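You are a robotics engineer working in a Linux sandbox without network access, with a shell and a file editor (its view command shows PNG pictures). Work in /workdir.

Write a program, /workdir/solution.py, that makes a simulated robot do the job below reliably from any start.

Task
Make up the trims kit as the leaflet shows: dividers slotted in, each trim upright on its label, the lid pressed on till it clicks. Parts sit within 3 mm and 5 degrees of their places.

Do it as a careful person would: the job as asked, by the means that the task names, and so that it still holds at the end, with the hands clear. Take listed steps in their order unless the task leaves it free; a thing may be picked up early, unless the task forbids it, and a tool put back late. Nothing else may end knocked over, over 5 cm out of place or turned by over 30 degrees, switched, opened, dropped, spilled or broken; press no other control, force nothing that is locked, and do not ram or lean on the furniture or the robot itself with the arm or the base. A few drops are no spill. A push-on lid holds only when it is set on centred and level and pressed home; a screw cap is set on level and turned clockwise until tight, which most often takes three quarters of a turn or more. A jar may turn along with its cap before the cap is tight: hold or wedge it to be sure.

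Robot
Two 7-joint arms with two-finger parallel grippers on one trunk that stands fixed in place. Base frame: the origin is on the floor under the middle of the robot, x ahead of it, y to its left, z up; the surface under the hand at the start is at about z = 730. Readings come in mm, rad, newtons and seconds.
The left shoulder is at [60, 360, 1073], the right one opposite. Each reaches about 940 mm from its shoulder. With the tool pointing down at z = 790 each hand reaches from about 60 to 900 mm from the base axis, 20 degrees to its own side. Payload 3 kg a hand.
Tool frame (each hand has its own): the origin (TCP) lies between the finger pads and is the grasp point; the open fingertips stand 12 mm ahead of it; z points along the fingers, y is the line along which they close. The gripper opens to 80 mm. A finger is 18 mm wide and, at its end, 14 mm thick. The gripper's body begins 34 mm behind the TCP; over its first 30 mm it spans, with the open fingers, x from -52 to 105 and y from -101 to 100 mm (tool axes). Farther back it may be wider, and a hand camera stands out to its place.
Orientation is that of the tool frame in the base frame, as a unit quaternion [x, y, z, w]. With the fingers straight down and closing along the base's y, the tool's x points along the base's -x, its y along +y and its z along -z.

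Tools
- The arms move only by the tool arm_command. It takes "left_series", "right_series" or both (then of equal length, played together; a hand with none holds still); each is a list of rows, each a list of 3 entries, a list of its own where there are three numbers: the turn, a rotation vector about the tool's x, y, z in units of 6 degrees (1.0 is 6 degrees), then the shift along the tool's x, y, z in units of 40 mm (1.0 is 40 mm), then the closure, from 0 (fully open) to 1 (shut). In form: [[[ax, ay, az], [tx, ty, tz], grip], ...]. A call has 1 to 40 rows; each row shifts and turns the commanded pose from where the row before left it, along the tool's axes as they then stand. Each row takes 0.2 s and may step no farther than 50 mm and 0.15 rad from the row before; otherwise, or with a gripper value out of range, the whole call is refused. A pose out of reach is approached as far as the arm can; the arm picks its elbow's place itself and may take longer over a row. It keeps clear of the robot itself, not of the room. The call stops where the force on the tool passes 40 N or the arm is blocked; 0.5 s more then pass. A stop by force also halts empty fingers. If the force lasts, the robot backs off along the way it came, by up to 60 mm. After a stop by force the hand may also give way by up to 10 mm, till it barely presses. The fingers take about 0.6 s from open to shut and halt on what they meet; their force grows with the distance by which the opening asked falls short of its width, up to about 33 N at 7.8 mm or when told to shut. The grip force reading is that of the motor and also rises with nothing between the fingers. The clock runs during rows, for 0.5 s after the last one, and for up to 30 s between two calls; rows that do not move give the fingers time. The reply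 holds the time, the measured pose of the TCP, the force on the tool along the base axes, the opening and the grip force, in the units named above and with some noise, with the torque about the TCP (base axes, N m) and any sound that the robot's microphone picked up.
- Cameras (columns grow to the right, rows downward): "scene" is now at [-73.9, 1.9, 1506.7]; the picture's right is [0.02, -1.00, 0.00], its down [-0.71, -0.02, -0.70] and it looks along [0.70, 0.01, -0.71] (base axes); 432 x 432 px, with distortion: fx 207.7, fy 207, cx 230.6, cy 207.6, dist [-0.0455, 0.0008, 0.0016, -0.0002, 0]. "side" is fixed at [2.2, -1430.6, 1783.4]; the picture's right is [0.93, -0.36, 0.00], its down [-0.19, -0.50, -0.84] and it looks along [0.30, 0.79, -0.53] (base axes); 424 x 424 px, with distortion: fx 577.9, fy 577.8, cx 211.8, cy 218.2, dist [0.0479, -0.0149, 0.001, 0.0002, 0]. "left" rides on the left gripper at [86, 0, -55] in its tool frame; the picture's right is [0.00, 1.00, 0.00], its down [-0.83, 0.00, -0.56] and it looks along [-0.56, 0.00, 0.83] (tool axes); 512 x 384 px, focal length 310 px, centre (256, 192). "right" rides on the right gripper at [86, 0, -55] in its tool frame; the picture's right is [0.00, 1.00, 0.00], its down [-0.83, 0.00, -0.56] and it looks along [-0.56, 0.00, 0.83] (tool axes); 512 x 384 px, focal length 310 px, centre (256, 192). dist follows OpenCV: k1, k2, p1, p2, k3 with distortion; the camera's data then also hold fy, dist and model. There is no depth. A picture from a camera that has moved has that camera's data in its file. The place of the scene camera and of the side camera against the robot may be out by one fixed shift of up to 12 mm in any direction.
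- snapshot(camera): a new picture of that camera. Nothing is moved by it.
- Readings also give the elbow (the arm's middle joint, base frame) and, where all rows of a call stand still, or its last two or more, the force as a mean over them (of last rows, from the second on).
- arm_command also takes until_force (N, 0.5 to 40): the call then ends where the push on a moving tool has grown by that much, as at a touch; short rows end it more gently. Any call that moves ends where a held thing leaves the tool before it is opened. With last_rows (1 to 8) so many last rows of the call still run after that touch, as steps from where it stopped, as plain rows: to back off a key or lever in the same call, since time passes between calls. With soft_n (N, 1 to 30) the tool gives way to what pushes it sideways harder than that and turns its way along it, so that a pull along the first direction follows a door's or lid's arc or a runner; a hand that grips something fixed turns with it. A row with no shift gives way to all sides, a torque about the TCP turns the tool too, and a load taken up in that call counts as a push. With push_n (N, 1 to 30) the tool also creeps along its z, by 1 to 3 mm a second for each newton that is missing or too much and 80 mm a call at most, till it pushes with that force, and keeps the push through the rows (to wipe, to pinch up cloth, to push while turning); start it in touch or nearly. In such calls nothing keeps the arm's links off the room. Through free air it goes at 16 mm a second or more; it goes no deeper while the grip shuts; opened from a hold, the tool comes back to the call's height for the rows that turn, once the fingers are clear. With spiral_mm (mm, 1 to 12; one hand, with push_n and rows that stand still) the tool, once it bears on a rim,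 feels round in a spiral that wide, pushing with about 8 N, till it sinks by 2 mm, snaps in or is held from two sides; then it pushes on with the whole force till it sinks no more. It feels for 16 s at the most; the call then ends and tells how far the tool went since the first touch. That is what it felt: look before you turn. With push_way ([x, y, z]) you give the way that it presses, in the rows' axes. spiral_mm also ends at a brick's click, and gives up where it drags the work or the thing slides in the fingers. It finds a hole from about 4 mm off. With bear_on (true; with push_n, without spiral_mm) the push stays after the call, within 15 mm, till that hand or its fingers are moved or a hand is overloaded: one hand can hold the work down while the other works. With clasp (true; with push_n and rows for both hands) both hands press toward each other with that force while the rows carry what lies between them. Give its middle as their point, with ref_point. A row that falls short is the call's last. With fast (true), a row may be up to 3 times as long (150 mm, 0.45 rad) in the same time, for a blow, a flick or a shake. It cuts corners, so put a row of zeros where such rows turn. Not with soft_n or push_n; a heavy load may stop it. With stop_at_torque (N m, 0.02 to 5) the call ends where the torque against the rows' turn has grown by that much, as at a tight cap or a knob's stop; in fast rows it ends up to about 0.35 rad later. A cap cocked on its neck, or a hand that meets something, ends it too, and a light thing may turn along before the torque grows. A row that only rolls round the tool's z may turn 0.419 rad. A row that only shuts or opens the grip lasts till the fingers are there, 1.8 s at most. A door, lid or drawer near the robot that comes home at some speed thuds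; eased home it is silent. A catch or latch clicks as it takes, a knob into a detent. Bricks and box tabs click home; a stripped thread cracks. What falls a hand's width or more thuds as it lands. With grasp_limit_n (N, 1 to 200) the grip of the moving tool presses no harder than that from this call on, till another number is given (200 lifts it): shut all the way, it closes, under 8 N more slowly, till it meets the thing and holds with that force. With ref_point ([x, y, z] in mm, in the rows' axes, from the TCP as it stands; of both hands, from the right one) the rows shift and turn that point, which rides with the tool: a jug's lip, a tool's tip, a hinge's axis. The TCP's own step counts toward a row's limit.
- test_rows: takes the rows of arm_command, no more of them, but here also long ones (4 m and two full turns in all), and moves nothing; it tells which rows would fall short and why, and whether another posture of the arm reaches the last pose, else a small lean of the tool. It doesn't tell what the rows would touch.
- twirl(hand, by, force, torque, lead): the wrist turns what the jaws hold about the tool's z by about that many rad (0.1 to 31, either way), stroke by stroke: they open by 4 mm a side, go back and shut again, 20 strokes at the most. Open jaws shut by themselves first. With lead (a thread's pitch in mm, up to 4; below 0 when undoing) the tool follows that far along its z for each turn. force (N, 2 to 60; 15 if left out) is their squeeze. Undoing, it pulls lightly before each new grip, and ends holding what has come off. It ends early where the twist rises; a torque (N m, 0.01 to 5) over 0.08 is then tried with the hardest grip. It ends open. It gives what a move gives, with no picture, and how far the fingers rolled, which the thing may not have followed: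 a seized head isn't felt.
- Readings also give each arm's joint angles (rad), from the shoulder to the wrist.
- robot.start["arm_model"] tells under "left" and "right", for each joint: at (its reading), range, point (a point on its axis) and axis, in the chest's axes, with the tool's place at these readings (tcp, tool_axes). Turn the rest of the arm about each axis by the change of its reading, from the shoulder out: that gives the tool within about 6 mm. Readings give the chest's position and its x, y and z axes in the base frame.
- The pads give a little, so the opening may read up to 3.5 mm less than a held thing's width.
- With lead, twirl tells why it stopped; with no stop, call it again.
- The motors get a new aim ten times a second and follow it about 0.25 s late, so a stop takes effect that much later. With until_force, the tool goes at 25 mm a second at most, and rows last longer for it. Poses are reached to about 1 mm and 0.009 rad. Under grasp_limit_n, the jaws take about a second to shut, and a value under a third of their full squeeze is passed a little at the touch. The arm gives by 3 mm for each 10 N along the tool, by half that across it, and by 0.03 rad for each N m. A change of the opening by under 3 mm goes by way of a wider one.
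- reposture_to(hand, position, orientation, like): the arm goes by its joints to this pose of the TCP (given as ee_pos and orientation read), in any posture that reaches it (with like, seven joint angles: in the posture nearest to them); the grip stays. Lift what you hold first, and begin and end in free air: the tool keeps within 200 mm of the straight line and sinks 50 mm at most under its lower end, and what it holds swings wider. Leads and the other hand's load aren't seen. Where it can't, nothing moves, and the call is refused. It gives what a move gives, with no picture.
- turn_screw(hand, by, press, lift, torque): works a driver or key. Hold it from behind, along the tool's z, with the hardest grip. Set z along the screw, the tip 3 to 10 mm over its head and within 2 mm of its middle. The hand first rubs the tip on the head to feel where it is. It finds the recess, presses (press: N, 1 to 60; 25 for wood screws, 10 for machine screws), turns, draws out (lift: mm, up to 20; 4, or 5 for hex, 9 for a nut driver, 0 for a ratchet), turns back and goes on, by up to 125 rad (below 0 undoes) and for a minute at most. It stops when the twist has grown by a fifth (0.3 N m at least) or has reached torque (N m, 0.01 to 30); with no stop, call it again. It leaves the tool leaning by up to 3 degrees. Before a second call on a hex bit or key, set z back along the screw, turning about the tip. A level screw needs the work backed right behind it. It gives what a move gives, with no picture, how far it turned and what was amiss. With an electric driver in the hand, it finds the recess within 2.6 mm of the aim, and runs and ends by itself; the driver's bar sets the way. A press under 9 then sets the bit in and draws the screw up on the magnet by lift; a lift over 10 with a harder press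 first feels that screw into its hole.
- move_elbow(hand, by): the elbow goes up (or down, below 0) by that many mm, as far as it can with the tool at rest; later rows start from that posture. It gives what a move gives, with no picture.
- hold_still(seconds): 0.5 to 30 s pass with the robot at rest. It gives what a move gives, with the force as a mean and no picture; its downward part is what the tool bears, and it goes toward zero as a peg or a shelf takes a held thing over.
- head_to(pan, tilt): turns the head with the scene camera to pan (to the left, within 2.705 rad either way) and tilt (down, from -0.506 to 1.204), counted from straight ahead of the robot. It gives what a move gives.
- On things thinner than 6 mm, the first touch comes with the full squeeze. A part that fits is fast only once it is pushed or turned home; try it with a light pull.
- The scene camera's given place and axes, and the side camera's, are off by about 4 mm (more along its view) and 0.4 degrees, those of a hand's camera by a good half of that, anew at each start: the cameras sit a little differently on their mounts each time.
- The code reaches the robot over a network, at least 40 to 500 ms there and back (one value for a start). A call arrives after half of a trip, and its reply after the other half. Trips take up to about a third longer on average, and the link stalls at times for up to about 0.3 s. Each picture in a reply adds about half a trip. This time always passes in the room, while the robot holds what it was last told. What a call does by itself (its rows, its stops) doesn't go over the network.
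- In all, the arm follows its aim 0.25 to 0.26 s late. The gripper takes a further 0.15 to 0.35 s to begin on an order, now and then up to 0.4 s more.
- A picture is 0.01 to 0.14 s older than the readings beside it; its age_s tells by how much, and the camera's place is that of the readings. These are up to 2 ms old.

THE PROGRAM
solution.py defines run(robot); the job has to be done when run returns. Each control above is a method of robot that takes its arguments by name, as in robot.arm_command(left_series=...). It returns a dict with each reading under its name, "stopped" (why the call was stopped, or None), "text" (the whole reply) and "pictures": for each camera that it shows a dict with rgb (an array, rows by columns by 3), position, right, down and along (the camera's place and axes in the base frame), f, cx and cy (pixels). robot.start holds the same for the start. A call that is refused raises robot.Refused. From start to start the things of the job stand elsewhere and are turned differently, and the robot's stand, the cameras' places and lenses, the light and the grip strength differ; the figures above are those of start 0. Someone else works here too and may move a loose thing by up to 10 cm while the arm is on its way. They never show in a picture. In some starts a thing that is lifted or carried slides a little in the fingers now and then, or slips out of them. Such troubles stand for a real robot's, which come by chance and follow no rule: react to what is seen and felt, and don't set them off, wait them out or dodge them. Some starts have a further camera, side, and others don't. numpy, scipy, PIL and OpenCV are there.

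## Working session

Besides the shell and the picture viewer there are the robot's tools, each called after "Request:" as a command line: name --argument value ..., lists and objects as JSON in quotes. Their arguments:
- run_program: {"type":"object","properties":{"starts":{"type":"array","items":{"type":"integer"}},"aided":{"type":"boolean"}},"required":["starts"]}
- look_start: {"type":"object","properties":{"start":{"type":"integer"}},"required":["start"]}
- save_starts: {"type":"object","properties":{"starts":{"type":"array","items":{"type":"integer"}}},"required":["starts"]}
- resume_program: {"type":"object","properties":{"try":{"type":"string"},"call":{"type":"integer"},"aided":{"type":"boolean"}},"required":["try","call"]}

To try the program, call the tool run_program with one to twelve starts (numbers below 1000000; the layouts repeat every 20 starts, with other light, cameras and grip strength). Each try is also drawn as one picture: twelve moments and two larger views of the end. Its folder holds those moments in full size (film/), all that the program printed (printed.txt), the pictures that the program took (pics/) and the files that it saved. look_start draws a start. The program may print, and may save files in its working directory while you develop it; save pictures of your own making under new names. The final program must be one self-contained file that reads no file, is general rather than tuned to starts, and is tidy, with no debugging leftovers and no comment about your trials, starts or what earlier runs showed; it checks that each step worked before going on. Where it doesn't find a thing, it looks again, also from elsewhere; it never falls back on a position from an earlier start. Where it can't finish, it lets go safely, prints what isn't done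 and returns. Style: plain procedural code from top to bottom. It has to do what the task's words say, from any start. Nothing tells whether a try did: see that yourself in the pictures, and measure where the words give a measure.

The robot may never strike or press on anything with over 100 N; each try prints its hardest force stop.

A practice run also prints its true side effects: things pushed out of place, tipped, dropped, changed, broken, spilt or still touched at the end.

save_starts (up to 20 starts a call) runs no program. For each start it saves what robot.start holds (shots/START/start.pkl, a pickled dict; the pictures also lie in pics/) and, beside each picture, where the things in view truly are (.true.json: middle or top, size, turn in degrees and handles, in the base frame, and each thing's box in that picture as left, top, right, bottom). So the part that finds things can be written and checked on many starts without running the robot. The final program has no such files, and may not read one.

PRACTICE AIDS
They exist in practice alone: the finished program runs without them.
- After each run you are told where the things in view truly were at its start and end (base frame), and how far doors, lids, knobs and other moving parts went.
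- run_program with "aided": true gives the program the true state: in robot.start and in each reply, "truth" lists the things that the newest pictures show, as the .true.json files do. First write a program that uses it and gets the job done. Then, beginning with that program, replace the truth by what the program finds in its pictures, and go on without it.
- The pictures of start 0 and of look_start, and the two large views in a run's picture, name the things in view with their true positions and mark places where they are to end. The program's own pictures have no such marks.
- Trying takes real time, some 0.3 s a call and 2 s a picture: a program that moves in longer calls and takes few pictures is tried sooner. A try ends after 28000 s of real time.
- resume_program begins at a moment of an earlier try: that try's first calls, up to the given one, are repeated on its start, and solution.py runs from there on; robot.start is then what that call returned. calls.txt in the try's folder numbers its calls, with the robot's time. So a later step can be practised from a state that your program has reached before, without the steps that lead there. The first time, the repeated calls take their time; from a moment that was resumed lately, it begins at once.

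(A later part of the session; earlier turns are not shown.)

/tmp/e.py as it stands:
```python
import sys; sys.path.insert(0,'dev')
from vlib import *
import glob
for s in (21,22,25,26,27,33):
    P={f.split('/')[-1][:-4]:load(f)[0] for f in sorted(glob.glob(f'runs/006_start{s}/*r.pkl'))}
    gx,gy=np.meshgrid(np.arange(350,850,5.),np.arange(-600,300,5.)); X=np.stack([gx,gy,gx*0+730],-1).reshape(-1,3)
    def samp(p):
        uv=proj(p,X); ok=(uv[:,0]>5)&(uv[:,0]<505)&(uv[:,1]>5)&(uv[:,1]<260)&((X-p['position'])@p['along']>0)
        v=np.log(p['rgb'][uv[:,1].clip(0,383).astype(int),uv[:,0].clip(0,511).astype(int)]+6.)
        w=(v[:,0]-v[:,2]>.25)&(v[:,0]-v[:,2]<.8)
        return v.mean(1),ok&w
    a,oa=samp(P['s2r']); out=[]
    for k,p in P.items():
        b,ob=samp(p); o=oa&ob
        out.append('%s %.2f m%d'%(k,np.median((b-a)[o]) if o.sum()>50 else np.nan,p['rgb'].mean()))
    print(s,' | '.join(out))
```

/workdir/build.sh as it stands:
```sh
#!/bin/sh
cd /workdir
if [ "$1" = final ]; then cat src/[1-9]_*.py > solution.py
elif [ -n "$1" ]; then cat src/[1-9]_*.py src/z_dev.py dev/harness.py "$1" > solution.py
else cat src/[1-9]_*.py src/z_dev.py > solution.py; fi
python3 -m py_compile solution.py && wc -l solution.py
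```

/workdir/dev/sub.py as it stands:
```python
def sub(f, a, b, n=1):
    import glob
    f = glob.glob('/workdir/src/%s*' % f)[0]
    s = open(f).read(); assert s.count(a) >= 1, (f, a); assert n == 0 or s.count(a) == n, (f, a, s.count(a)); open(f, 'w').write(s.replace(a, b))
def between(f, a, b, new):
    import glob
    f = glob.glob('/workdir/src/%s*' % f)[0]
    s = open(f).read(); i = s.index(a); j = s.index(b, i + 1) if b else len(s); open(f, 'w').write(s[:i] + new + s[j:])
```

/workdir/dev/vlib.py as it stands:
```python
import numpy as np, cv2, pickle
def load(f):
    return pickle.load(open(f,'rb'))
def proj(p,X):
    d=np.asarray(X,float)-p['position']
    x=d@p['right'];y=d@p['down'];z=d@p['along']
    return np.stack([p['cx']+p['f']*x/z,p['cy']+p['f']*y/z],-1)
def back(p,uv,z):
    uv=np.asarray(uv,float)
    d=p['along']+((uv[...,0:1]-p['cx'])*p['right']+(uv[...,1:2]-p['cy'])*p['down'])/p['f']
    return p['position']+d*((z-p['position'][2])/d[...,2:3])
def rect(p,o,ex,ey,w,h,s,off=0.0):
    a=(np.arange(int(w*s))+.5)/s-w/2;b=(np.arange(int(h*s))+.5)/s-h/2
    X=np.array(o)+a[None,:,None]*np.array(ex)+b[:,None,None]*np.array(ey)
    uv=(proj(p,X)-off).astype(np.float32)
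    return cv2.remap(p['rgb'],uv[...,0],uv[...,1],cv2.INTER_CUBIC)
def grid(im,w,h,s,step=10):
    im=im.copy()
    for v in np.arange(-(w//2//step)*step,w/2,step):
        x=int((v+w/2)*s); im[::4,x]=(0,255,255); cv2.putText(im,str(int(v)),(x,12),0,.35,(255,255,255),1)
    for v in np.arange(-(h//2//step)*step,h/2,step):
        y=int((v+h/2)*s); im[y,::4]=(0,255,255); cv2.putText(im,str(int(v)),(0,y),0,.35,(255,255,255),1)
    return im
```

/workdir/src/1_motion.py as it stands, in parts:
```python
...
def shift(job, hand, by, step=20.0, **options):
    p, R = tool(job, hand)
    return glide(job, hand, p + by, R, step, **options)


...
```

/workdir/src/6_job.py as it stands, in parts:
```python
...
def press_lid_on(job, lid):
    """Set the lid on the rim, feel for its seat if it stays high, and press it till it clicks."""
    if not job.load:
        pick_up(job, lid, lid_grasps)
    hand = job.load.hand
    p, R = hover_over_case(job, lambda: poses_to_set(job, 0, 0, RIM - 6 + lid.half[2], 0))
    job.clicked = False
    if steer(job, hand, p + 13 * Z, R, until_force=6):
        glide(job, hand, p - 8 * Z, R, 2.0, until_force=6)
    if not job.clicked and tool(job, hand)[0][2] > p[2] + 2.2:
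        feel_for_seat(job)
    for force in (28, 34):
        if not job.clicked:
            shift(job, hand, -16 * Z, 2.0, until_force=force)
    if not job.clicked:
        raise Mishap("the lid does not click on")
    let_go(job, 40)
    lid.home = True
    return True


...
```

```bash
cd /workdir; cat src/4_room.py src/5_handling.py
```

```text
# ---------------------------------------------------------------- keeping clear of things

def block(x0, x1, y0, y1, z0, z1, pitch=1000.0):
    """Points on the surface of a box; just its corners unless a pitch is given."""
    spans = ((x0, x1), (y0, y1), (z0, z1))
    grid = np.stack(np.meshgrid(*(np.linspace(a, b, 2 + int(abs(b - a) / pitch)) for a, b in spans)), axis=-1).reshape(-1, 3)
    return grid[(grid[:, :, None] == np.array(spans)).any(axis=(1, 2))]


def finger_blocks(gap, margin=0.0, pitch=1000.0):
    parts = ((9, 14.3, -5, TIP), (10, 21, -16, -5), (12, 26, -34, -16))
    return [block(-half - margin, half + margin, side * (gap / 2 - margin / 2), side * (gap / 2 + thick + margin),
                  back, front + margin, pitch) for half, thick, back, front in parts for side in (1, -1)]


BODY = np.concatenate([block(-22, 22, -101, 101, -50, -34, 14), block(-32, 32, -103, 103, -100, -50, 22),
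                       block(-52, -28, -17, 17, -80, -44, 13), block(70, 107, -22, 22, -85, -46, 13),
                       block(30, 70, -20, 20, -85, -56, 20), block(-48, 48, -48, 48, -250, -100, 45)])


def hand_points(gap, load=None):
    """Points on the hand and on what it holds, in the tool frame."""
    parts = [BODY, *finger_blocks(gap, pitch=8.0)]
    if load:
        (a, b, c) = load.thing.half
        parts.append(load.p + block(-a, a, -b, b, -c, c, max(a, b) / 5 + 6) @ load.R.T)
    return np.concatenate(parts)


def standing_about(job, *but):
    """The things outside the case whose place is known, other than these and the one in the hand."""
    left_out = (*but, job.load and job.load.thing)
    return [thing for thing in job.things
            if thing.p is not None and not thing.lost and not thing.home and all(thing is not one for one in left_out)]


def clearance(things, points, places, turns):
    """For each tool pose, how far the points stay from the table and the things."""
    world = (places[:, None] + points @ turns.transpose(0, 2, 1)).astype(np.float32)
    room = world[..., 2].min(axis=1) - TABLE
    for thing in things:
        near = np.flatnonzero(distance_to(thing, places) < 260)
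        low = world[near, :, 2].min(axis=0, initial=np.inf) < thing.p[2] + np.abs(thing.R[2]) @ thing.half + 45
        if low.any():
            room[near] = np.minimum(room[near], distance_to(thing, world[near][:, low]).min(axis=1))
    return room


def take_turn(job, hand):
    """One hand works at a time; the other one gets out of its way."""
    if job.busy not in (None, hand):
        park(job, job.busy)
    job.busy = hand


def travel(job, hand, p, R):
    """Go up, across above everything and down to the pose."""
    take_turn(job, hand)
    start = tool(job, hand)
    load = job.load if job.load and job.load.hand == hand else None
    points = hand_points(gap_of(job, hand), load)
    for height in range(835, 1000, 25):
        over_start, over_goal = (np.r_[place[:2], max(height, place[2])] for place in (start[0], p))
        across = line(hand, (over_start, start[1]), (over_goal, R), 32.0 if load else 44.0)
        places, turns = (np.array(column) for column in zip(*across))
        lowest = (places[:, 2:] + turns[:, 2] @ points.T).min()
        if lowest > RIM + 12 and clearance(standing_about(job), points, places, turns).min() > 12:
            break
    up = line(hand, start, (over_start, start[1]), 25.0) if over_start[2] > start[0][2] else []
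    down = line(hand, (over_goal, R), (p, R), 25.0) if over_goal[2] > p[2] else []
    play(job, {hand: up + across + down})


def elbow_swing(job, hand):
    return abs(job.reply[hand + "_joint angles"][2])


def park(job, hand):
    """Take the hand aside and, if its elbow has wandered round, give the arm its easy posture again."""
    travel(job, hand, PARKED[hand], DOWN)
    if elbow_swing(job, hand) > 0.7 and np.linalg.norm(tool(job, hand)[0] - PARKED[hand]) < 50:
        with suppress(job.robot.Refused):
            job.reply = job.robot.reposture_to(hand=hand, position=PARKED[hand].tolist(), orientation=[0, 1, 0, 0], like=PARKED_JOINTS)
    job.busy = None


# ---------------------------------------------------------------- looking

def aim_view(job, view):
    """Give the view its camera's place, from the tool's pose and the camera's mount as far as it is known."""
    (p, R), mount = view.tool, job.mount[view.hand]
    view.eye = p + R @ (CAMERA_PLACE + mount[:3])
    view.axes = CAMERA_AXES @ (R @ rotation(np.radians(mount[3:]))).T
    return view


def photograph(job, hand):
    picture = job.robot.snapshot(camera=hand)["pictures"][hand]
    rgb = np.asarray(picture["rgb"])
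    return aim_view(job, SimpleNamespace(hand=hand, rgb=rgb, focal=picture["f"], centre=(np.array(rgb.shape[1::-1]) - 1) / 2,
                                         tool=tool(job, hand), gap=gap_of(job, hand)))


def prepare(job, view, target=None):
    """Make the picture ready for matching, without the fingers, their load and trims that may hide the target."""
    blockers = finger_blocks(view.gap, 2.5)
    if job.load and job.load.hand == view.hand and target is not job.load.thing:
        blockers += [job.load.p + corners @ job.load.R.T for corners in job.load.thing.opaque]
    blockers = [view.tool[0] + corners @ view.tool[1].T for corners in blockers]
    if target and not (job.load and target is job.load.thing):
        blockers += [hull_of(other) for other in standing_about(job, target) if other.shape.turned
                     and 30 < (other.p - view.eye) @ view.axes[2] < (target.p - view.eye) @ view.axes[2]]
    return hide(develop(view, job.wood[view.hand]), blockers)


def look(job, hand, target=None):
    return prepare(job, photograph(job, hand), target)


def survey(job):
    """Pictures of the whole table from both hands."""
    if job.busy:
        park(job, job.busy)
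    views = []
    for x, pitch, right_y, left_y in ((420, 15, -480, 160), (420, 15, -160, 480), (560, 10, 0, 570),
                                      (560, 10, -320, 280), (710, 0, -480, 160), (710, 0, -160, 480)):
        goals = {hand: (np.array([x, y, 985.0]), turned(Y, pitch) @ DOWN) for hand, y in zip(HANDS, (left_y, right_y))}
        play(job, {hand: line(hand, tool(job, hand), goal, 44.0) for hand, goal in goals.items()})
        views += [photograph(job, hand) for hand in HANDS]
    play(job, {hand: line(hand, tool(job, hand), (PARKED[hand], DOWN), 44.0) for hand in HANDS})
    for hand in HANDS:
        middles = [tones_of(view.rgb)[60:260, 60:450, 1:].reshape(-1, 2) for view in views if view.hand == hand]
        job.wood.setdefault(hand, np.median(np.concatenate(middles), axis=0))
    job.survey = [prepare(job, view) for view in views]
    return job.survey


def look_at(job, hand, target, distance, wrist=0.0, slant=15.0):
    """A picture of the target from about that far, with the wrist turned and the sight line slanted by about so many degrees."""
    leans = np.radians([(a, b) for a in range(-36, 37, 9) for b in range(-36, 37, 9) if np.hypot(a, b) < 42])
    options = [(attitude(easy_yaw(hand, target) + np.radians(wrist * share), lean), distance + more,
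                (1 - share) * 90 + np.degrees(np.linalg.norm(lean)) * 0.6 + more / 4)
               for lean in leans for share in (1, 0.6, 0) for more in (0, 50, 110)]
    turns, distances, cost = (np.array(column) for column in zip(*options))
    sight = turns @ CAMERA_AXES[2]
    places = target - sight * distances[:, None] - turns @ CAMERA_PLACE
    cost += np.abs(np.degrees(np.arccos(-sight[:, 2])) - slant)
    usable = np.flatnonzero(within_reach(hand, places, turns, 10) & (places[:, 2] > RIM + 55) & (places[:, 2] < 1030))
    points = hand_points(gap_of(job, hand), job.load if job.load and job.load.hand == hand else None)
    for i in usable[np.argsort(cost[usable])][:40]:
        if clearance(standing_about(job), points, places[i:i + 1], turns[i:i + 1])[0] > 30 and arm_can(job, hand, [(places[i], turns[i])]):
            travel(job, hand, places[i], turns[i])
            return [look(job, hand)]
    return []


def convincing(job, views, thing, fit, doubt=0.0):
    """Whether the fit is good, and no trim of the same make has tones that suit it better by more than `doubt`."""
    rivals = [match(views, other.shape, fit.p[None], fit.R[None], 0)[1][0] - doubt for other in job.things
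              if other is not thing and other.shape.turned and np.array_equal(other.half, thing.half)]
    return fit.edges > 0.36 and fit.tones > max([0.22] + rivals) and fit.share > 0.12


def borne_out(job, thing, fit):
    """False if the fit has the lid cut into the case, or a trim tilted or at the wrong height where it has only one level to rest on."""
    if thing is job.lid:
        return distance_to(job.case, fit.p + block(-125, 125, -69, 69, -3, -3, 20) @ fit.R.T).min() > -4
    if not thing.shape.turned or any(board.p is None for board in job.boards):
        return True
    beyond = min((np.abs((fit.p - board.p) @ board.R) - board.half)[:2].max() for board in job.boards)
    level = BOARD if beyond < 0 else TABLE
    return abs(beyond) < 25 or any(abs(tilt_of(fit.R) - tilt) < 4 and abs(fit.p[2] - level - height) < 2 for tilt, height in thing.rests)


def recognise(job, thing, views):
    """Bring the thing's pose up to date from these views, wherever it is in them; False if it isn't there."""
    def best():
        return max(fits, key=lambda fit: fit.quality * (1 if borne_out(job, thing, fit) else 0.7))

    near = showing(views, thing, thing.p) if thing.p is not None and not thing.lost else []
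    fits = [fit for fit in refit(near, thing, (thing.p, thing.R)) if convincing(job, near, thing, fit, 0.1)] if near else []
    if not fits or np.linalg.norm(best().p - thing.p) > (6 if thing.shape.turned else 2.5):
        may_lie_on = job.case if thing is job.lid and thing.lost else None
        others = [other for other in standing_about(job, thing, may_lie_on) if (other.name == "board") == (thing.name == "board")]
        fits += [fit for fit in search(views, thing, others) if convincing(job, showing(views, thing, fit.p), thing, fit)]
    if fits:
        thing.p, thing.R, thing.lost = best().p, best().R, False
    return bool(fits)


def find_again(job, hand, thing):
    """Look for a thing that isn't where it was: from above its last place, then all over the table."""
    thing.lost = True
    for wrist in (0, 100, -100) if thing.p is not None else ():
        if recognise(job, thing, look_at(job, hand, thing.p, 310, wrist, 33)):
            return
    if not recognise(job, thing, survey(job)):
        raise Mishap(f"the {thing.name} is nowhere to be seen")


def calibrate(job):
    """Work out how each camera sits on its hand, from how the case appears from several sides."""
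    case, views = job.case, list(job.survey)
    for _ in range(3):
        for hand in HANDS:
            for wrist in (100, 0, -100):
                views += look_at(job, hand, case.p - 20 * Z, 220, wrist * SIDE[hand])
        sights = []
        for view in showing(views, case, case.p):
            fit = polish([view], case.shape, (case.p, case.R), (3.5, 3.5, 3, 0.4, 0.4, 0.8), blurs=(3, 3) + (2,) * 4 + (1,) * 4 + (0,) * 12)
            if fit.share > 0.5 and fit.edges > 0.55:
                sights.append((view, view.axes @ (fit.p - view.eye), view.axes @ fit.R, fit.share * 220 / np.linalg.norm(fit.p - view.eye)))

        def misfit(unknowns):
            job.mount = dict(zip(HANDS, unknowns[:12].reshape(2, 6)))
            p, R = case.p + np.r_[unknowns[12:14], 0], turned(Z, unknowns[14]) @ case.R
            errors = [0.2 * unknowns[:12] / np.tile(np.repeat([2.5, 0.25], 3), 2)]
            for view, seen_p, seen_R, weight in sights:
                aim_view(job, view)
                errors += [weight * (view.eye + seen_p @ view.axes - p), weight * np.degrees(rotvec(view.axes.T @ seen_R @ R.T)) * (1, 1, 2)]
            return np.concatenate(errors)

        solved = least_squares(misfit, np.zeros(15)).x
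        errors = misfit(solved)
        counts = [sum(view.hand == hand and not any(view is old for old in job.survey) for view, *_ in sights) for hand in HANDS]
        if np.abs(errors).max() < 1.0 and min(counts) >= 1 and sum(counts) >= 4:
            case.p, case.R = case.p + np.r_[solved[12:14], 0], turned(Z, solved[14]) @ case.R
            for view in job.survey:
                aim_view(job, view)
            return
        job.mount = {hand: np.zeros(6) for hand in HANDS}
        find_again(job, job.busy, case)
        views = []
    raise Mishap("the cameras could not be checked against the case")


def take_stock(job):
    """Find the case, check the cameras on it, and then find everything else, the plainest things first."""
    survey(job)
    if not recognise(job, job.case, job.survey):
        find_again(job, "right", job.case)
    recognise(job, job.leaflet, job.survey)
    calibrate(job)
    for thing in job.things:
        if thing is not job.case:
            recognise(job, thing, job.survey)


# ---------------------------------------------------------------- picking up and putting down

HOVER = 55.0


def in_case(job, x, y, z):
    return np.r_[(job.case.p + job.case.R @ (x, y, 0))[:2], z]


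def nearest_hand(thing):
    return "left" if thing.p is not None and thing.p[1] > 0 else "right"


def best_plan(job, options, hands, ignore=None, load=None):
    """The cheapest option that a hand can reach, from a hover behind it, without touching anything."""
    if not options:
        return None
    places, turns, gaps, cost = (np.array([getattr(option, key) for option in options]) for key in ("p", "R", "gap", "cost"))
    reach = np.array([[hand in option.hands for option in options] & within_reach(hand, places, turns)
                      & within_reach(hand, places - HOVER * turns[..., 2], turns) for hand in hands])
    room = np.zeros(len(options))
    for gap in np.unique(gaps):
        some = np.flatnonzero((gaps == gap) & reach.any(axis=0))
        room[some] = clearance(standing_about(job, ignore), hand_points(gap), places[some], turns[some])
    cost = np.array([cost - 2 * room.clip(0, 14) + 0.06 * degrees_between(turns, tool(job, hand)[1]) + 12 * (hand != job.busy)
                     + 4 * np.abs(twist(hand, places, turns)) + 15 * ~within_reach(hand, places, turns, 20) for hand in hands])
    cost[~(reach & (room > 2))] = np.inf
    for _ in range(12):
        h, i = np.unravel_index(cost.argmin(), cost.shape)
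        if np.isinf(cost[h, i]):
            break
        if arm_can(job, hands[h], [(places[i] - HOVER * turns[i][:, 2], turns[i]), (places[i], turns[i])]):
            options[i].hand = hands[h]
            return options[i]
        cost[h, (degrees_between(turns, turns[i]) < 12) & (np.linalg.norm(places - places[i], axis=1) < 70)] = np.inf
    return None


def option(p, R, gap, cost=0.0, hands=HANDS, **more):
    return SimpleNamespace(p=p, R=R, gap=gap, cost=cost, hands=hands, **{"other_end": False, "endwise": False, "direct": False, **more})


def hover_over(job, thing, grasps):
    """Choose a grasp and hover behind it until a fresh look finds the thing where that grasp expects it; None if there is no grasp."""
    last = None
    for _ in range(7):
        if thing.lost or thing.p is None:
            find_again(job, nearest_hand(thing), thing)
            last = None
        plan = best_plan(job, grasps(job, thing), HANDS, ignore=thing)
        if not plan:
            return None
        if last and last.hand == plan.hand and np.linalg.norm(plan.p - last.p) < 14 and degrees_between(plan.R, last.R) < 20:
            return plan
        travel(job, plan.hand, plan.p - HOVER * plan.R[:, 2], plan.R)
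        set_gap(job, plan.hand, plan.gap)
        thing.lost = not recognise(job, thing, [look(job, plan.hand, thing)])
        last = plan
    raise Mishap(f"the {thing.name} could not be pinned down")


def grasp(job, thing, plan):
    """From the hover, take the thing and lift it; job.load then tells how it sits in the hand."""
    hand, back = plan.hand, -HOVER * plan.R[:, 2]
    width = 2 * thing.half[2] if plan.endwise else thing.width
    set_gap(job, hand, plan.gap)
    glide(job, hand, plan.p + 0.65 * back, plan.R)
    if not steer(job, hand, plan.p, plan.R, until_force=4) and np.linalg.norm(tool(job, hand)[0] - plan.p) > 2.5:
        shift(job, hand, back)
        raise Mishap(f"the fingers met something on the way to the {thing.name}")
    set_gap(job, hand, 0)
    if not max(0.5 * width, width - 4.5) < gap_of(job, hand) < width + 2:
        set_gap(job, hand, plan.gap)
        shift(job, hand, back)
        raise Mishap(f"the fingers did not close on the {thing.name}")
    p, R = tool(job, hand)
    held_R = R.T @ thing.R @ turned(X, 180 * plan.other_end)
    if plan.endwise:
        square = turned(X, -90 * np.sign(held_R[1, 2]))
    else:
        square = turned(Y, np.degrees(np.arctan2(-held_R[0, 2], -held_R[2, 2]))) @ DOWN @ turned(Z, 180 * (held_R[1, 1] < 0))
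    job.load = SimpleNamespace(hand=hand, thing=thing, p=R.T @ (thing.p - p) * (1, 0, 1), R=square, width=width, plan=plan)
    shift(job, hand, 12 * Z, 4.0)


def feel_load(job, view):
    """Measure from the picture how a trim really sits between the fingers."""
    load = job.load
    if not load.thing.shape.turned:
        return
    p, R = view.tool
    views = [prepare(job, view, load.thing)]
    fits = [polish(views, load.thing.shape, (p + R @ load.p, R @ load.R), (1.5 * loose, 0.3, 1.5 * loose, 0, 2.5 * loose, 0), R,
                   (3, 3, 2, 2, 2, 2) + (1,) * 7) for loose in (0.4, 1.5, 3.5)]
    fit = max(fits, key=lambda one: one.merit + 0.08 * (one is fits[0]))
    seen_p, seen_R = R.T @ (fit.p - p), R.T @ fit.R
    if fit.edges > 0.3 and (np.linalg.norm(seen_p - load.p) > 2.5 or degrees_between(seen_R, load.R) > 3):
        load.p, load.R = seen_p, seen_R


def let_go(job, gap):
    """Open the fingers, note where the thing is left and draw back along the tool."""
    load, job.load = job.load, None
    p, R = tool(job, load.hand)
    load.thing.p, load.thing.R = p + R @ load.p, R @ load.R
    set_gap(job, load.hand, gap)
    start = tool(job, load.hand)
    clear, hover = ((start[0] - far * R[:, 2], R) for far in (21, HOVER))
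    play(job, {load.hand: line(load.hand, start, clear, 6.0) + line(load.hand, clear, hover, 20.0)})


def put_back(job):
    """Set the load down where it was taken from."""
    plan = job.load.plan
    travel(job, plan.hand, plan.p + 45 * Z, plan.R)
    glide(job, plan.hand, plan.p - 3 * Z, plan.R, 5.0, until_force=6)
    let_go(job, plan.gap)


def hover_over_case(job, tool_poses):
    """Carry the load over the case until a fresh look finds the case unmoved; then the tool pose to aim for."""
    load = job.load
    for _ in range(5):
        poses = [pose for pose in tool_poses() if within_reach(load.hand, *pose)]
        if not poses:
            put_back(job)
            raise Mishap("the case has got out of reach")
        p, R = min(poses, key=lambda pose: abs(twist(load.hand, *pose) - 0.5 * twist(load.hand, *tool(job, load.hand))))
        lowest = (hand_points(gap_of(job, load.hand), load) @ R[2]).min()
        travel(job, load.hand, np.r_[p[:2], RIM + 12 - lowest], R)
        view = photograph(job, load.hand)
        feel_load(job, view)
        if not recognise(job, job.case, [prepare(job, view)]):
            find_again(job, load.hand, job.case)
            continue
        aim = min(tool_poses(), key=lambda pose: degrees_between(pose[1], R))
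        if np.linalg.norm((aim[0] - p)[:2]) < 10 and degrees_between(aim[1], R) < 5:
            return aim
    raise Mishap("the case could not be pinned down")


def poses_to_set(job, x, y, z, yaw):
    """The two tool poses that put the load level at that place of the case, either way round."""
    turns = [job.case.R @ turned(Z, yaw + half_turn) @ job.load.R.T for half_turn in (0, 180)]
    return [(in_case(job, x, y, z) - R @ job.load.p, R) for R in turns]


def feel_for_seat(job):
    """Bear down lightly with the load and circle until it drops in."""
    hand = job.load.hand
    p, R = tool(job, hand)
    play(job, {hand: [(p, R)] * 2}, push_n=9, spiral_mm=8, push_way=(R.T @ -Z).tolist())


def fingertips_onto(job, hand, top, force, yaws=(0, 90, 180, 270)):
    """Bring the shut fingers straight down on a point until they push with that force; the height where they stop."""
    turns = [job.case.R @ turned(Z, yaw) @ DOWN for yaw in yaws]
    R = min(turns, key=lambda R: degrees_between(R, tool(job, hand)[1]) + 360 * ~within_reach(hand, top + TIP * Z, R))
    travel(job, hand, np.r_[top[:2], RIM + HOVER], R)
    set_gap(job, hand, 0)
    steer(job, hand, np.r_[top[:2], max(top[2], DIVIDER_TOP) + TIP + 9], R, until_force=5)
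    glide(job, hand, top + (TIP - 8) * Z, R, 3.0, until_force=force)
    return tool(job, hand)[0][2] - TIP
```

```bash
cd /workdir; cat src/z_dev.py dev/harness.py dev/e.py dev/digest.py; ls dev runs
```

```text
# ================= development hooks
import pickle, time, os
np.set_printoptions(suppress=True, precision=1, linewidth=200)
_LIMIT = 1500; _T0 = time.time()
_D = SimpleNamespace(n=0, job=None, truth={}, depth=0, f=open('log.txt', 'w', buffering=1))
def _log(*a): print('%5.0f' % (_D.job.reply['t'] if _D.job else 0), ' ' * _D.depth, *a, file=_D.f)
def _true(name, p, R=None):
    key = {'case': 'trims case', 'lid': 'trims case lid', 'board': 'trims kit parts board'}.get(name, name)
    c = [t for t in _D.truth.get('now', []) if (key == t['name'] or (name != 'case' and key in t['name']))]
    if not c or p is None: return ''
    t = min(c, key=lambda t: np.linalg.norm(p - t['centre']))
    if R is not None: return 'TRUE %s tilt %s' % (R.T @ (t['centre'] - p), t['tilt'])
    return 'ERR %s tilt %s yaw %s' % (p - t['centre'], t['tilt'], t['yaw'])
def _wrap(name, after=None, before=None):
    fn = globals()[name]
    def w(*a, **k):
        if before: before(*a, **k)
        _D.depth += bool(before)
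        try: r = fn(*a, **k)
        finally: _D.depth -= bool(before)
        if after: after(r, *a, **k)
        return r
    globals()[name] = w
def _yaw(R): return np.degrees(np.arctan2(R[1, 0], R[0, 0]))
def _newjob(job, robot):
    _D.job = job
    class Spy:
        start = robot.start; Refused = robot.Refused
        def __getattr__(self, n):
            def call(**k):
                r = getattr(robot, n)(**k)
                if r.get('t', 0) > _LIMIT: raise RuntimeError('dev time limit')
                if n == 'snapshot': _D.truth['now'] = r.get('truth') or []; _D.truth.setdefault('all', []).extend(_D.truth['now'])
                if n == 'reposture_to': _log('REPOSTURE', k['hand'], r[k['hand'] + '_joint angles'], r['stopped'])
                if n == 'test_rows' and 'fall short' in r['text']: _log('TEST', r['text'][:200])
                if n == 'arm_command':
                    x = [l for l in r['text'].split('\n') if not l.startswith(('left_', 'right_', 'chest', 'head', 't:')) and 'joints allow' not in l and 'stops so far' not in l and 'by as much as was asked' not in l]
                    if x: _log('REPLY', x)
                    if r['stopped']: h = 'left' if 'left_series' in k else 'right'; _log('stop', h, r[h + '_ee_pos'], r[h + '_force'], 'gap', r[h + '_finger_gap'])
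                return r
            return call
    job.robot = Spy()
_wrap('new_job', _newjob)
def _photo(v, job, hand):
    _D.n += 1; v.n = _D.n
    L = job.load
    pickle.dump(dict(jpg=cv2.imencode('.png', v.rgb)[1], hand=hand, focal=v.focal, tool=v.tool, gap=v.gap, truth=_D.truth['now'], mount=job.mount, wood=dict(job.wood),
        load=L and (L.hand, L.thing.name, L.p, L.R), things=[(t.name, t.p, t.R, t.home) for t in job.things]), open('v%03d.pkl' % _D.n, 'wb'))
_wrap('photograph', _photo)
_F = {}
def _conv(r, job, views, thing, fit, *a): _F.setdefault(id(thing), []).append((-fit.quality, 'e%.2f t%.2f s%.2f%s' % (fit.edges, fit.tones, fit.share, '' if r else ' x')))
_wrap('convincing', _conv)
def _rec(r, job, thing, views):
    if len(views) > 1: _D.truth['now'] = _D.truth['all'][:400]
    _log('see', thing.name, [v.n for v in views][:2], r, thing.p, '' if thing.p is None else 'tilt %.0f yaw %.1f' % (tilt_of(thing.R), _yaw(thing.R)), [x[1] for x in sorted(_F.pop(id(thing), []))[:2]], _true(thing.name, thing.p))
_wrap('recognise', _rec)
_wrap('calibrate', lambda r, job: _log('mount', {h: np.round(m, 2).tolist() for h, m in job.mount.items()}, job.case.p))
_wrap('best_plan', lambda r, job, o, *a, **k: _log('plan', len(o), r and (r.hand, r.p, 'lean %.0f gap %.0f cost %.0f' % (tilt_of(-r.R), r.gap, r.cost), getattr(r, 'direct', ''))))
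def _pitch(R): return np.degrees(np.arctan2(-R[0, 2], -R[2, 2]))
_wrap('grasp', lambda r, job, t, g: _log('held', t.name, 'ENDWISE' * g.endwise, gap_of(job, g.hand), job.load.p, 'pitch %.1f' % _pitch(job.load.R)))
_P = []
_wrap('polish', lambda r, *a, **k: (_P.append(r), _P.__delitem__(slice(0, -3))))
def _feel0(job, v): _D.was = job.load.p, job.load.R
def _feel(r, job, v):
    L = job.load; p, R = v.tool; tr = _true(L.thing.name, p + R @ _D.was[0], R)
    if not L.thing.shape.turned: return _log('inhand', v.n, tr)
    f = max(_P, key=lambda one: one.merit + 0.08 * (one is _P[0]))
    _log('inhand', v.n, _D.was[0], 'pitch %.1f' % _pitch(_D.was[1]), 'SEEN', R.T @ (f.p - p) - _D.was[0], '%.1f m%.2f' % (_pitch(R.T @ f.R) - _pitch(_D.was[1]), f.merit), 'TAKEN' * (L.p is not _D.was[0]), 'gap', v.gap, tr)
_wrap('feel_load', _feel, _feel0)
_wrap('travel', lambda r, job, hand, p, R: (elbow_swing(job, hand) > 1.0 or np.linalg.norm(tool(job, hand)[0] - p) > 4) and _log('JOINTS', hand, job.reply[hand + '_joint angles'], 'short', tool(job, hand)[0] - p))
_wrap('let_go', None, lambda job, gap: _log('let go', tool(job, job.load.hand)[0], 'gap %.1f -> %.1f' % (gap_of(job, job.load.hand), gap)))
_wrap('off_label', lambda r, job, t, views: _log('off', t.name, [v.n for v in views], r, _true(t.name, cell_of(job, t, CASE_FLOOR + t.half[2]) + (0 if r is None else r))))
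_wrap('fingertips_onto', lambda r, job, hand, top, *f: _log('fingertips', top, '%.1f' % r))
for _n in ('slot_divider', 'place_trim', 'press_lid_on', 'find_again', 'set_down', 'put_back', 'check_trims', 'slide_case', 'feel_for_seat'):
    _wrap(_n, None, (lambda n: lambda job, *a: _log(n.upper(), *[getattr(x, 'name', x) for x in a], 'cpu %.0f wall %.0f' % (time.process_time(), time.time() - _T0)))(_n))
_print = print
def print(*a, **k):
    if 'file' not in k: _log('PRINT', *a)
    _print(*a, **k)


# ================= resume harness
def _view(job, run, n):
    d = pickle.load(open(f'/workdir/runs/{run}/v{n:03d}.pkl', 'rb'))
    rgb = cv2.imdecode(d['jpg'], 1)
    return prepare(job, aim_view(job, SimpleNamespace(hand=d['hand'], rgb=rgb, focal=d['focal'], centre=(np.array(rgb.shape[1::-1]) - 1) / 2, tool=d['tool'], gap=d['gap'], n=n)))
def _rebuild(robot, run, n, busy=None):
    job = new_job(robot)
    d = pickle.load(open(f'/workdir/runs/{run}/v{n:03d}.pkl', 'rb'))
    job.mount, job.wood = d['mount'], d['wood']
    job.survey = [_view(job, run, k) for k in range(1, 13)]
    for t, (name, p, R, home) in zip(job.things, d['things']): t.p, t.R, t.home = p, R, home
    job.case.shape = case_shape([one.slot for one in job.dividers if one.home])
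    job.busy = busy or d['hand']
    for h in HANDS: job.grip[h] = float(np.clip(1 - gap_of(job, h) / 80, 0, 1))
    if d['load']:
        h, name, p, R = d['load'][:4]
        t = [t for t in job.things if t.name == name and not t.home][0]
        job.grip[h] = 1.0
        Rt = t.R @ R.T
        job.load = SimpleNamespace(hand=h, thing=t, p=p, R=R, width=t.width, plan=option(t.p - Rt @ p, Rt, t.width + 16, hand=h, direct=True))
    return job
def _state(job, hand, *names):
    v = photograph(job, hand)
    for name in names:
        key = {'case': 'trims case', 'lid': 'trims case lid'}.get(name, name)
        for t in _D.truth['now']:
            if key == t['name'] or (name != 'case' and key in t['name']): _log('STATE', v.n, name, t['centre'], 'tilt', t['tilt'], 'yaw', t['yaw'])
    return v
def _drop(job):
    L, job.load = job.load, None
    set_gap(job, L.hand, 70)
    here = tool(job, L.hand)[0]
    shift(job, L.hand, 30 * Z)
    set_gap(job, L.hand, 0)
    L.thing.p, L.thing.lost = np.r_[here[:2] + (20, -25), TABLE + L.thing.half[2]], True
"""Offline helpers on the real program's code."""
import sys, pickle, glob, importlib.util, numpy as np, cv2
from types import SimpleNamespace
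src = ''.join(open(f).read() for f in sorted(glob.glob('/workdir/src/[1-9]_*.py')))
exec(src, globals())
np.set_printoptions(suppress=True, precision=1, linewidth=200)
def load(run, n, hide_load=True):
    d = pickle.load(open(f'/workdir/runs/{run}/v{n:03d}.pkl', 'rb'))
    job = new_job(SimpleNamespace(start={}))
    job.mount, job.wood = d['mount'], d['wood']
    if not job.wood or n <= 18:
        last = pickle.load(open(sorted(glob.glob(f'/workdir/runs/{run}/v*.pkl'))[-1], 'rb'))
        job.mount, job.wood = last['mount'], last['wood']
    for t, (name, p, R, home) in zip(job.things, d['things']): t.p, t.R, t.home = p, R, home
    job.case.shape = case_shape([one.slot for one in job.dividers if one.home])
    if d['load']:
        h, name, p, R = d['load'][:4]
        cands = [t for t in job.things if t.name == name and not t.home]
        job.load = SimpleNamespace(hand=h, thing=cands[0], p=p, R=R)
    rgb = cv2.imdecode(d['jpg'], 1)
    v = aim_view(job, SimpleNamespace(hand=d['hand'], rgb=rgb, focal=d['focal'], centre=(np.array(rgb.shape[1::-1]) - 1) / 2, tool=d['tool'], gap=d['gap'], n=n, truth=d['truth']))
    return job, prepare(job, v, None if hide_load or not job.load else job.load.thing)
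def thing(job, name): return next(t for t in job.things if t.name == name)
def truth(v, name):
    key = {'case': 'trims case', 'lid': 'trims case lid'}.get(name, name)
    return [t for t in v.truth if key == t['name'] or (name != 'case' and key in t['name'])]
def draw(v, items, scale=2, crop=None):
    im = cv2.resize(v.rgb, None, fx=scale, fy=scale, interpolation=cv2.INTER_CUBIC)
    for shape, p, R, col in items:
        if shape.turned:
            e = R.T @ (v.eye - p); R = R @ rotation(Z * np.arctan2(e[1], e[0]))
        e = R.T @ (v.eye - p); n = shape.count
        face = np.maximum(*(((e - shape.points[:n]) * f[:n]).sum(1) for f in shape.faces)) > 0
        for u in pixels(v, p + shape.points[:n][face] @ R.T):
            cv2.circle(im, tuple(int(x) for x in np.clip((u + 0.5) * scale - 0.5, -999, 9999).round()), 1, col, -1)
    if crop is not None: x0, y0, x1, y1 = (int(c * scale) for c in crop); im = im[max(y0,0):y1, max(x0,0):x1]
    return im
def sheet(ims, cols=2, out='/workdir/v/m1.png'):
    h = max(i.shape[0] for i in ims); w = max(i.shape[1] for i in ims)
    rows = (len(ims) + cols - 1) // cols
    S = np.zeros((rows * h, cols * w, 3), np.uint8)
    for k, i in enumerate(ims): S[k // cols * h:k // cols * h + i.shape[0], k % cols * w:k % cols * w + i.shape[1]] = i
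    cv2.imwrite(out, S[..., ::-1])
if __name__ == '__main__':
    run = sys.argv[1]; ns = [int(a) for a in sys.argv[2:]]
    ims = []
    for n in ns:
        d = pickle.load(open(f'/workdir/runs/{run}/v{n:03d}.pkl', 'rb')); im = cv2.imdecode(d['jpg'], 1).copy()
        if len(ns) <= 2: im = cv2.resize(im, None, fx=1.5, fy=1.5, interpolation=cv2.INTER_CUBIC)
        cv2.putText(im, str(n), (4, 16), 0, 0.6, (255, 255, 0), 2); ims.append(im)
    sheet(ims, 2 if len(ims) <= 4 else 3)
import sys,re,glob,numpy as np
for d in sorted(glob.glob('/workdir/runs/%s_*'%sys.argv[1]),key=lambda s:int(s.split('start')[1])):
    try: L=open(d+'/log.txt').read().split('\n')
    except: continue
    print('==',d.split('/')[-1], 'set_downs',sum('SET_DOWN' in l for l in L),'drags',sum('fingertips' in l for l in L),'finds',sum('FIND_AGAIN' in l for l in L), [l for l in L if 'cpu' in l][-1].split('cpu')[1])
    for l in L:
        nums=lambda key:np.array([float(x) for x in re.search(key+r' \[([^\]]*)\]',l).group(1).split()])
        show=any(k in l for k in('PRINT','REPLY','TAKEN','False [','TEST','PUT_BACK')) and 'kit is made' not in l and 'heard: snap' not in l
        if ' see ' in l and 'ERR' in l and 'leaflet' not in l and 'board' not in l: show|=np.linalg.norm(nums('ERR'))>2
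        if 'inhand' in l and 'TRUE' in l: show|=np.linalg.norm(nums('TRUE'))>2.0
        if ' off ' in l: show|='None' in l or np.linalg.norm(nums('ERR')[:2])>1.3
        if show: print(re.sub(r' +',' ',l)[:int(sys.argv[2]) if len(sys.argv)>2 else 170])
dev:
a_motion.py
b_vision.py
c_models.py
close.py
d.py
digest.py
e.py
harness.py
lidfit.py
mounts.pkl
slips.py
stats.py
stock.py
sub.py
vlib.py
x1.py
x2.py
x3.py
x4.py
x5.py
x6.py
x7.py
xlib.py

runs:
002_start0
003_start0
004_start1
005_start1
006_start21
006_start22
006_start25
006_start26
006_start27
006_start33
007_start1
008_start1
009_start1
009_start4
010_start1
010_start4
011_start0
011_start1
011_start10
011_start11
011_start12
011_start2
011_start3
011_start5
011_start6
011_start7
011_start8
011_start9
012_start0
012_start1
012_start2
012_start5
012_start6
012_start7
012_start8
012_start9
013_start2
014_start10
014_start11
014_start12
014_start13
014_start14
014_start15
014_start3
014_start4
015_start10
016_start11
017_start4
018_start10
019_start10
020_start10
021_start4
```

```bash
cd /workdir; ./build.sh; grep -h "force stop\|hardest" runs/014_*/printed.txt | head; grep -h -A6 "PRESS_LID" runs/012_start0/log.txt runs/021_start4/log.txt | cut -c1-200 | tail -20; tail -12 runs/021_start4/log.txt | cut -c1-250
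```

```text
1486 solution.py
  622   plan 390 ('right', array([ 750.5, -304.7,  763.4]), 'lean 2 gap 32 cost 0', '')
  632   held lid 16.0 [-0.6  0.  11. ] pitch -0.3
  632   REPLY ['stopped in row 9 (right hand): the held thing left the tool; the commanded pose is now the measured one']
  632   stop right [748.0, -289.9, 833.1] [0.2, 0.6, -1.8] gap 0.2
--
  634  PRESS_LID_ON lid cpu 143 wall 995
  634   FIND_AGAIN right lid cpu 143 wall 996
  637    see lid [58] True [ 757.1 -305.6  752. ] tilt 0 yaw 90.4 ['e0.61 t0.78 s0.54', 'e0.61 t0.79 s0.55'] ERR [ 0.1 -0.6  0. ] tilt 0 yaw -90.0
  637   plan 390 ('right', array([ 757.1, -305.6,  763.5]), 'lean 0 gap 32 cost 0', '')
  642   see lid [59] True [ 757.2 -304.2  751.2] tilt 1 yaw 90.2 ['e0.79 t0.81 s0.39', 'e0.63 t0.81 s0.39'] ERR [ 0.2  0.8 -0.8] tilt 0 yaw -90.0
  642   plan 390 ('right', array([ 757. , -304.3,  762.7]), 'lean 1 gap 32 cost 0', '')
  652   held lid 15.7 [ 0.1 -0.  11.5] pitch -0.2
--
  340  PRESS_LID_ON lid cpu 36 wall 333
  342   inhand 27 TRUE [-3.3 -0.4 -0.5] tilt 1
  342   see case [27] True [ 480.7 -252.9  756. ] tilt 0 yaw 4.2 ['e0.80 t0.56 s0.41'] ERR [-0.3  0.1  0. ] tilt 0 yaw 4.0
  345   stop right [485.1, -252.5, 803.8] [0.1, -0.6, -1.6] gap 15.9
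  347   FEEL_FOR_SEAT cpu 36 wall 344
  347    REPLY ['the right tool went since the first touch: [2.0, -3.6, -3.1]']
  365   REPLY ['heard: snap', 'stopped in row 10 (right hand): the force on the tool passed its limit at 40 N (the readings are from after the stop); the commanded pose is now the measured one']
  335  STATE 25 case [481.0, -253.0, 756.0] tilt 0 yaw 4.0
  340  inhand 26 TRUE [0.6 0.7 0.1] tilt 1
  340  see case [26] True [ 480.7 -253.4  756. ] tilt 0 yaw 4.2 ['e0.82 t0.59 s0.40'] ERR [-0.3 -0.4  0. ] tilt 0 yaw 4.0
  340  PRESS_LID_ON lid cpu 36 wall 333
  342   inhand 27 TRUE [-3.3 -0.4 -0.5] tilt 1
  342   see case [27] True [ 480.7 -252.9  756. ] tilt 0 yaw 4.2 ['e0.80 t0.56 s0.41'] ERR [-0.3  0.1  0. ] tilt 0 yaw 4.0
  345   stop right [485.1, -252.5, 803.8] [0.1, -0.6, -1.6] gap 15.9
  347   FEEL_FOR_SEAT cpu 36 wall 344
  347    REPLY ['the right tool went since the first touch: [2.0, -3.6, -3.1]']
  365   REPLY ['heard: snap', 'stopped in row 10 (right hand): the force on the tool passed its limit at 40 N (the readings are from after the stop); the commanded pose is now the measured one']
  365   stop right [487.6, -255.8, 798.1] [-1.6, 0.2, 1.9] gap 15.8
  368   let go [ 487.6 -255.8  798.1] gap 15.8 -> 40.0
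```

```bash
cd /workdir; python3 - <<'E'
import sys; sys.path.insert(0,'dev')
from sub import *
sub('6', '''            shift(job, hand, -16 * Z, 2.0, until_force=force)''', '''            shift(job, hand, -16 * Z, 2.0, until_force=max(1.0, force - job.reply[hand + "_force"][2]))''')
E
./build.sh; grep -h "stop" runs/012_start0/log.txt | tail -3 | cut -c1-200; grep -h -B1 -A2 "snap" runs/012_start*/log.txt | cut -c1-160 | head -30
```

```text
1486 solution.py
  632   stop right [748.0, -289.9, 833.1] [0.2, 0.6, -1.8] gap 0.2
  661   stop right [662.7, 23.1, 801.6] [0.3, 2.8, -0.7] gap 15.7
  664   stop right [662.6, 22.8, 799.8] [-0.4, -0.2, -0.2] gap 15.7
  661   stop right [662.7, 23.1, 801.6] [0.3, 2.8, -0.7] gap 15.7
  664   REPLY ['heard: snap']
  664   stop right [662.6, 22.8, 799.8] [-0.4, -0.2, -0.2] gap 15.7
  666   let go [662.6  22.8 799.8] gap 15.7 -> 40.0
--
  631   stop right [677.7, -39.6, 801.0] [0.4, -0.5, 0.2] gap 15.6
  633   REPLY ['heard: snap']
  633   stop right [677.8, -39.7, 799.8] [-1.2, -0.7, 0.3] gap 15.6
  636   let go [677.8 -39.7 799.8] gap 15.6 -> 40.0
--
  840   stop right [689.0, -204.7, 811.8] [-0.1, 0.7, 0.1] gap 15.8
  842   REPLY ['heard: snap']
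  842   stop right [688.2, -205.0, 810.5] [-0.1, -2.1, -2.4] gap 15.8
  845   let go [ 688.2 -205.   810.5] gap 15.8 -> 40.0
--
  722   stop right [725.5, -210.4, 806.7] [0.2, 0.9, -0.5] gap 15.4
  725   REPLY ['heard: snap']
  728   let go [ 725.5 -209.8  803.5] gap 15.4 -> 40.0
  736  PRINT The kit is made up and the lid has clicked on.
--
  693   stop right [429.1, -88.2, 801.4] [-0.6, -0.4, 0.9] gap 16.1
  696   REPLY ['heard: snap']
  696   stop right [428.3, -88.7, 800.2] [-1.1, -2.0, -1.7] gap 16.1
  698   let go [428.3 -88.7 800.2] gap 16.1 -> 40.0
--
  843   stop right [643.9, -90.4, 801.9] [-1.0, -0.6, -0.3] gap 15.9
  846   REPLY ['heard: snap']
  846   stop right [644.8, -90.8, 800.6] [-0.1, -0.1, -0.2] gap 15.9
  849   let go [644.8 -90.8 800.6] gap 15.9 -> 40.0
--
```

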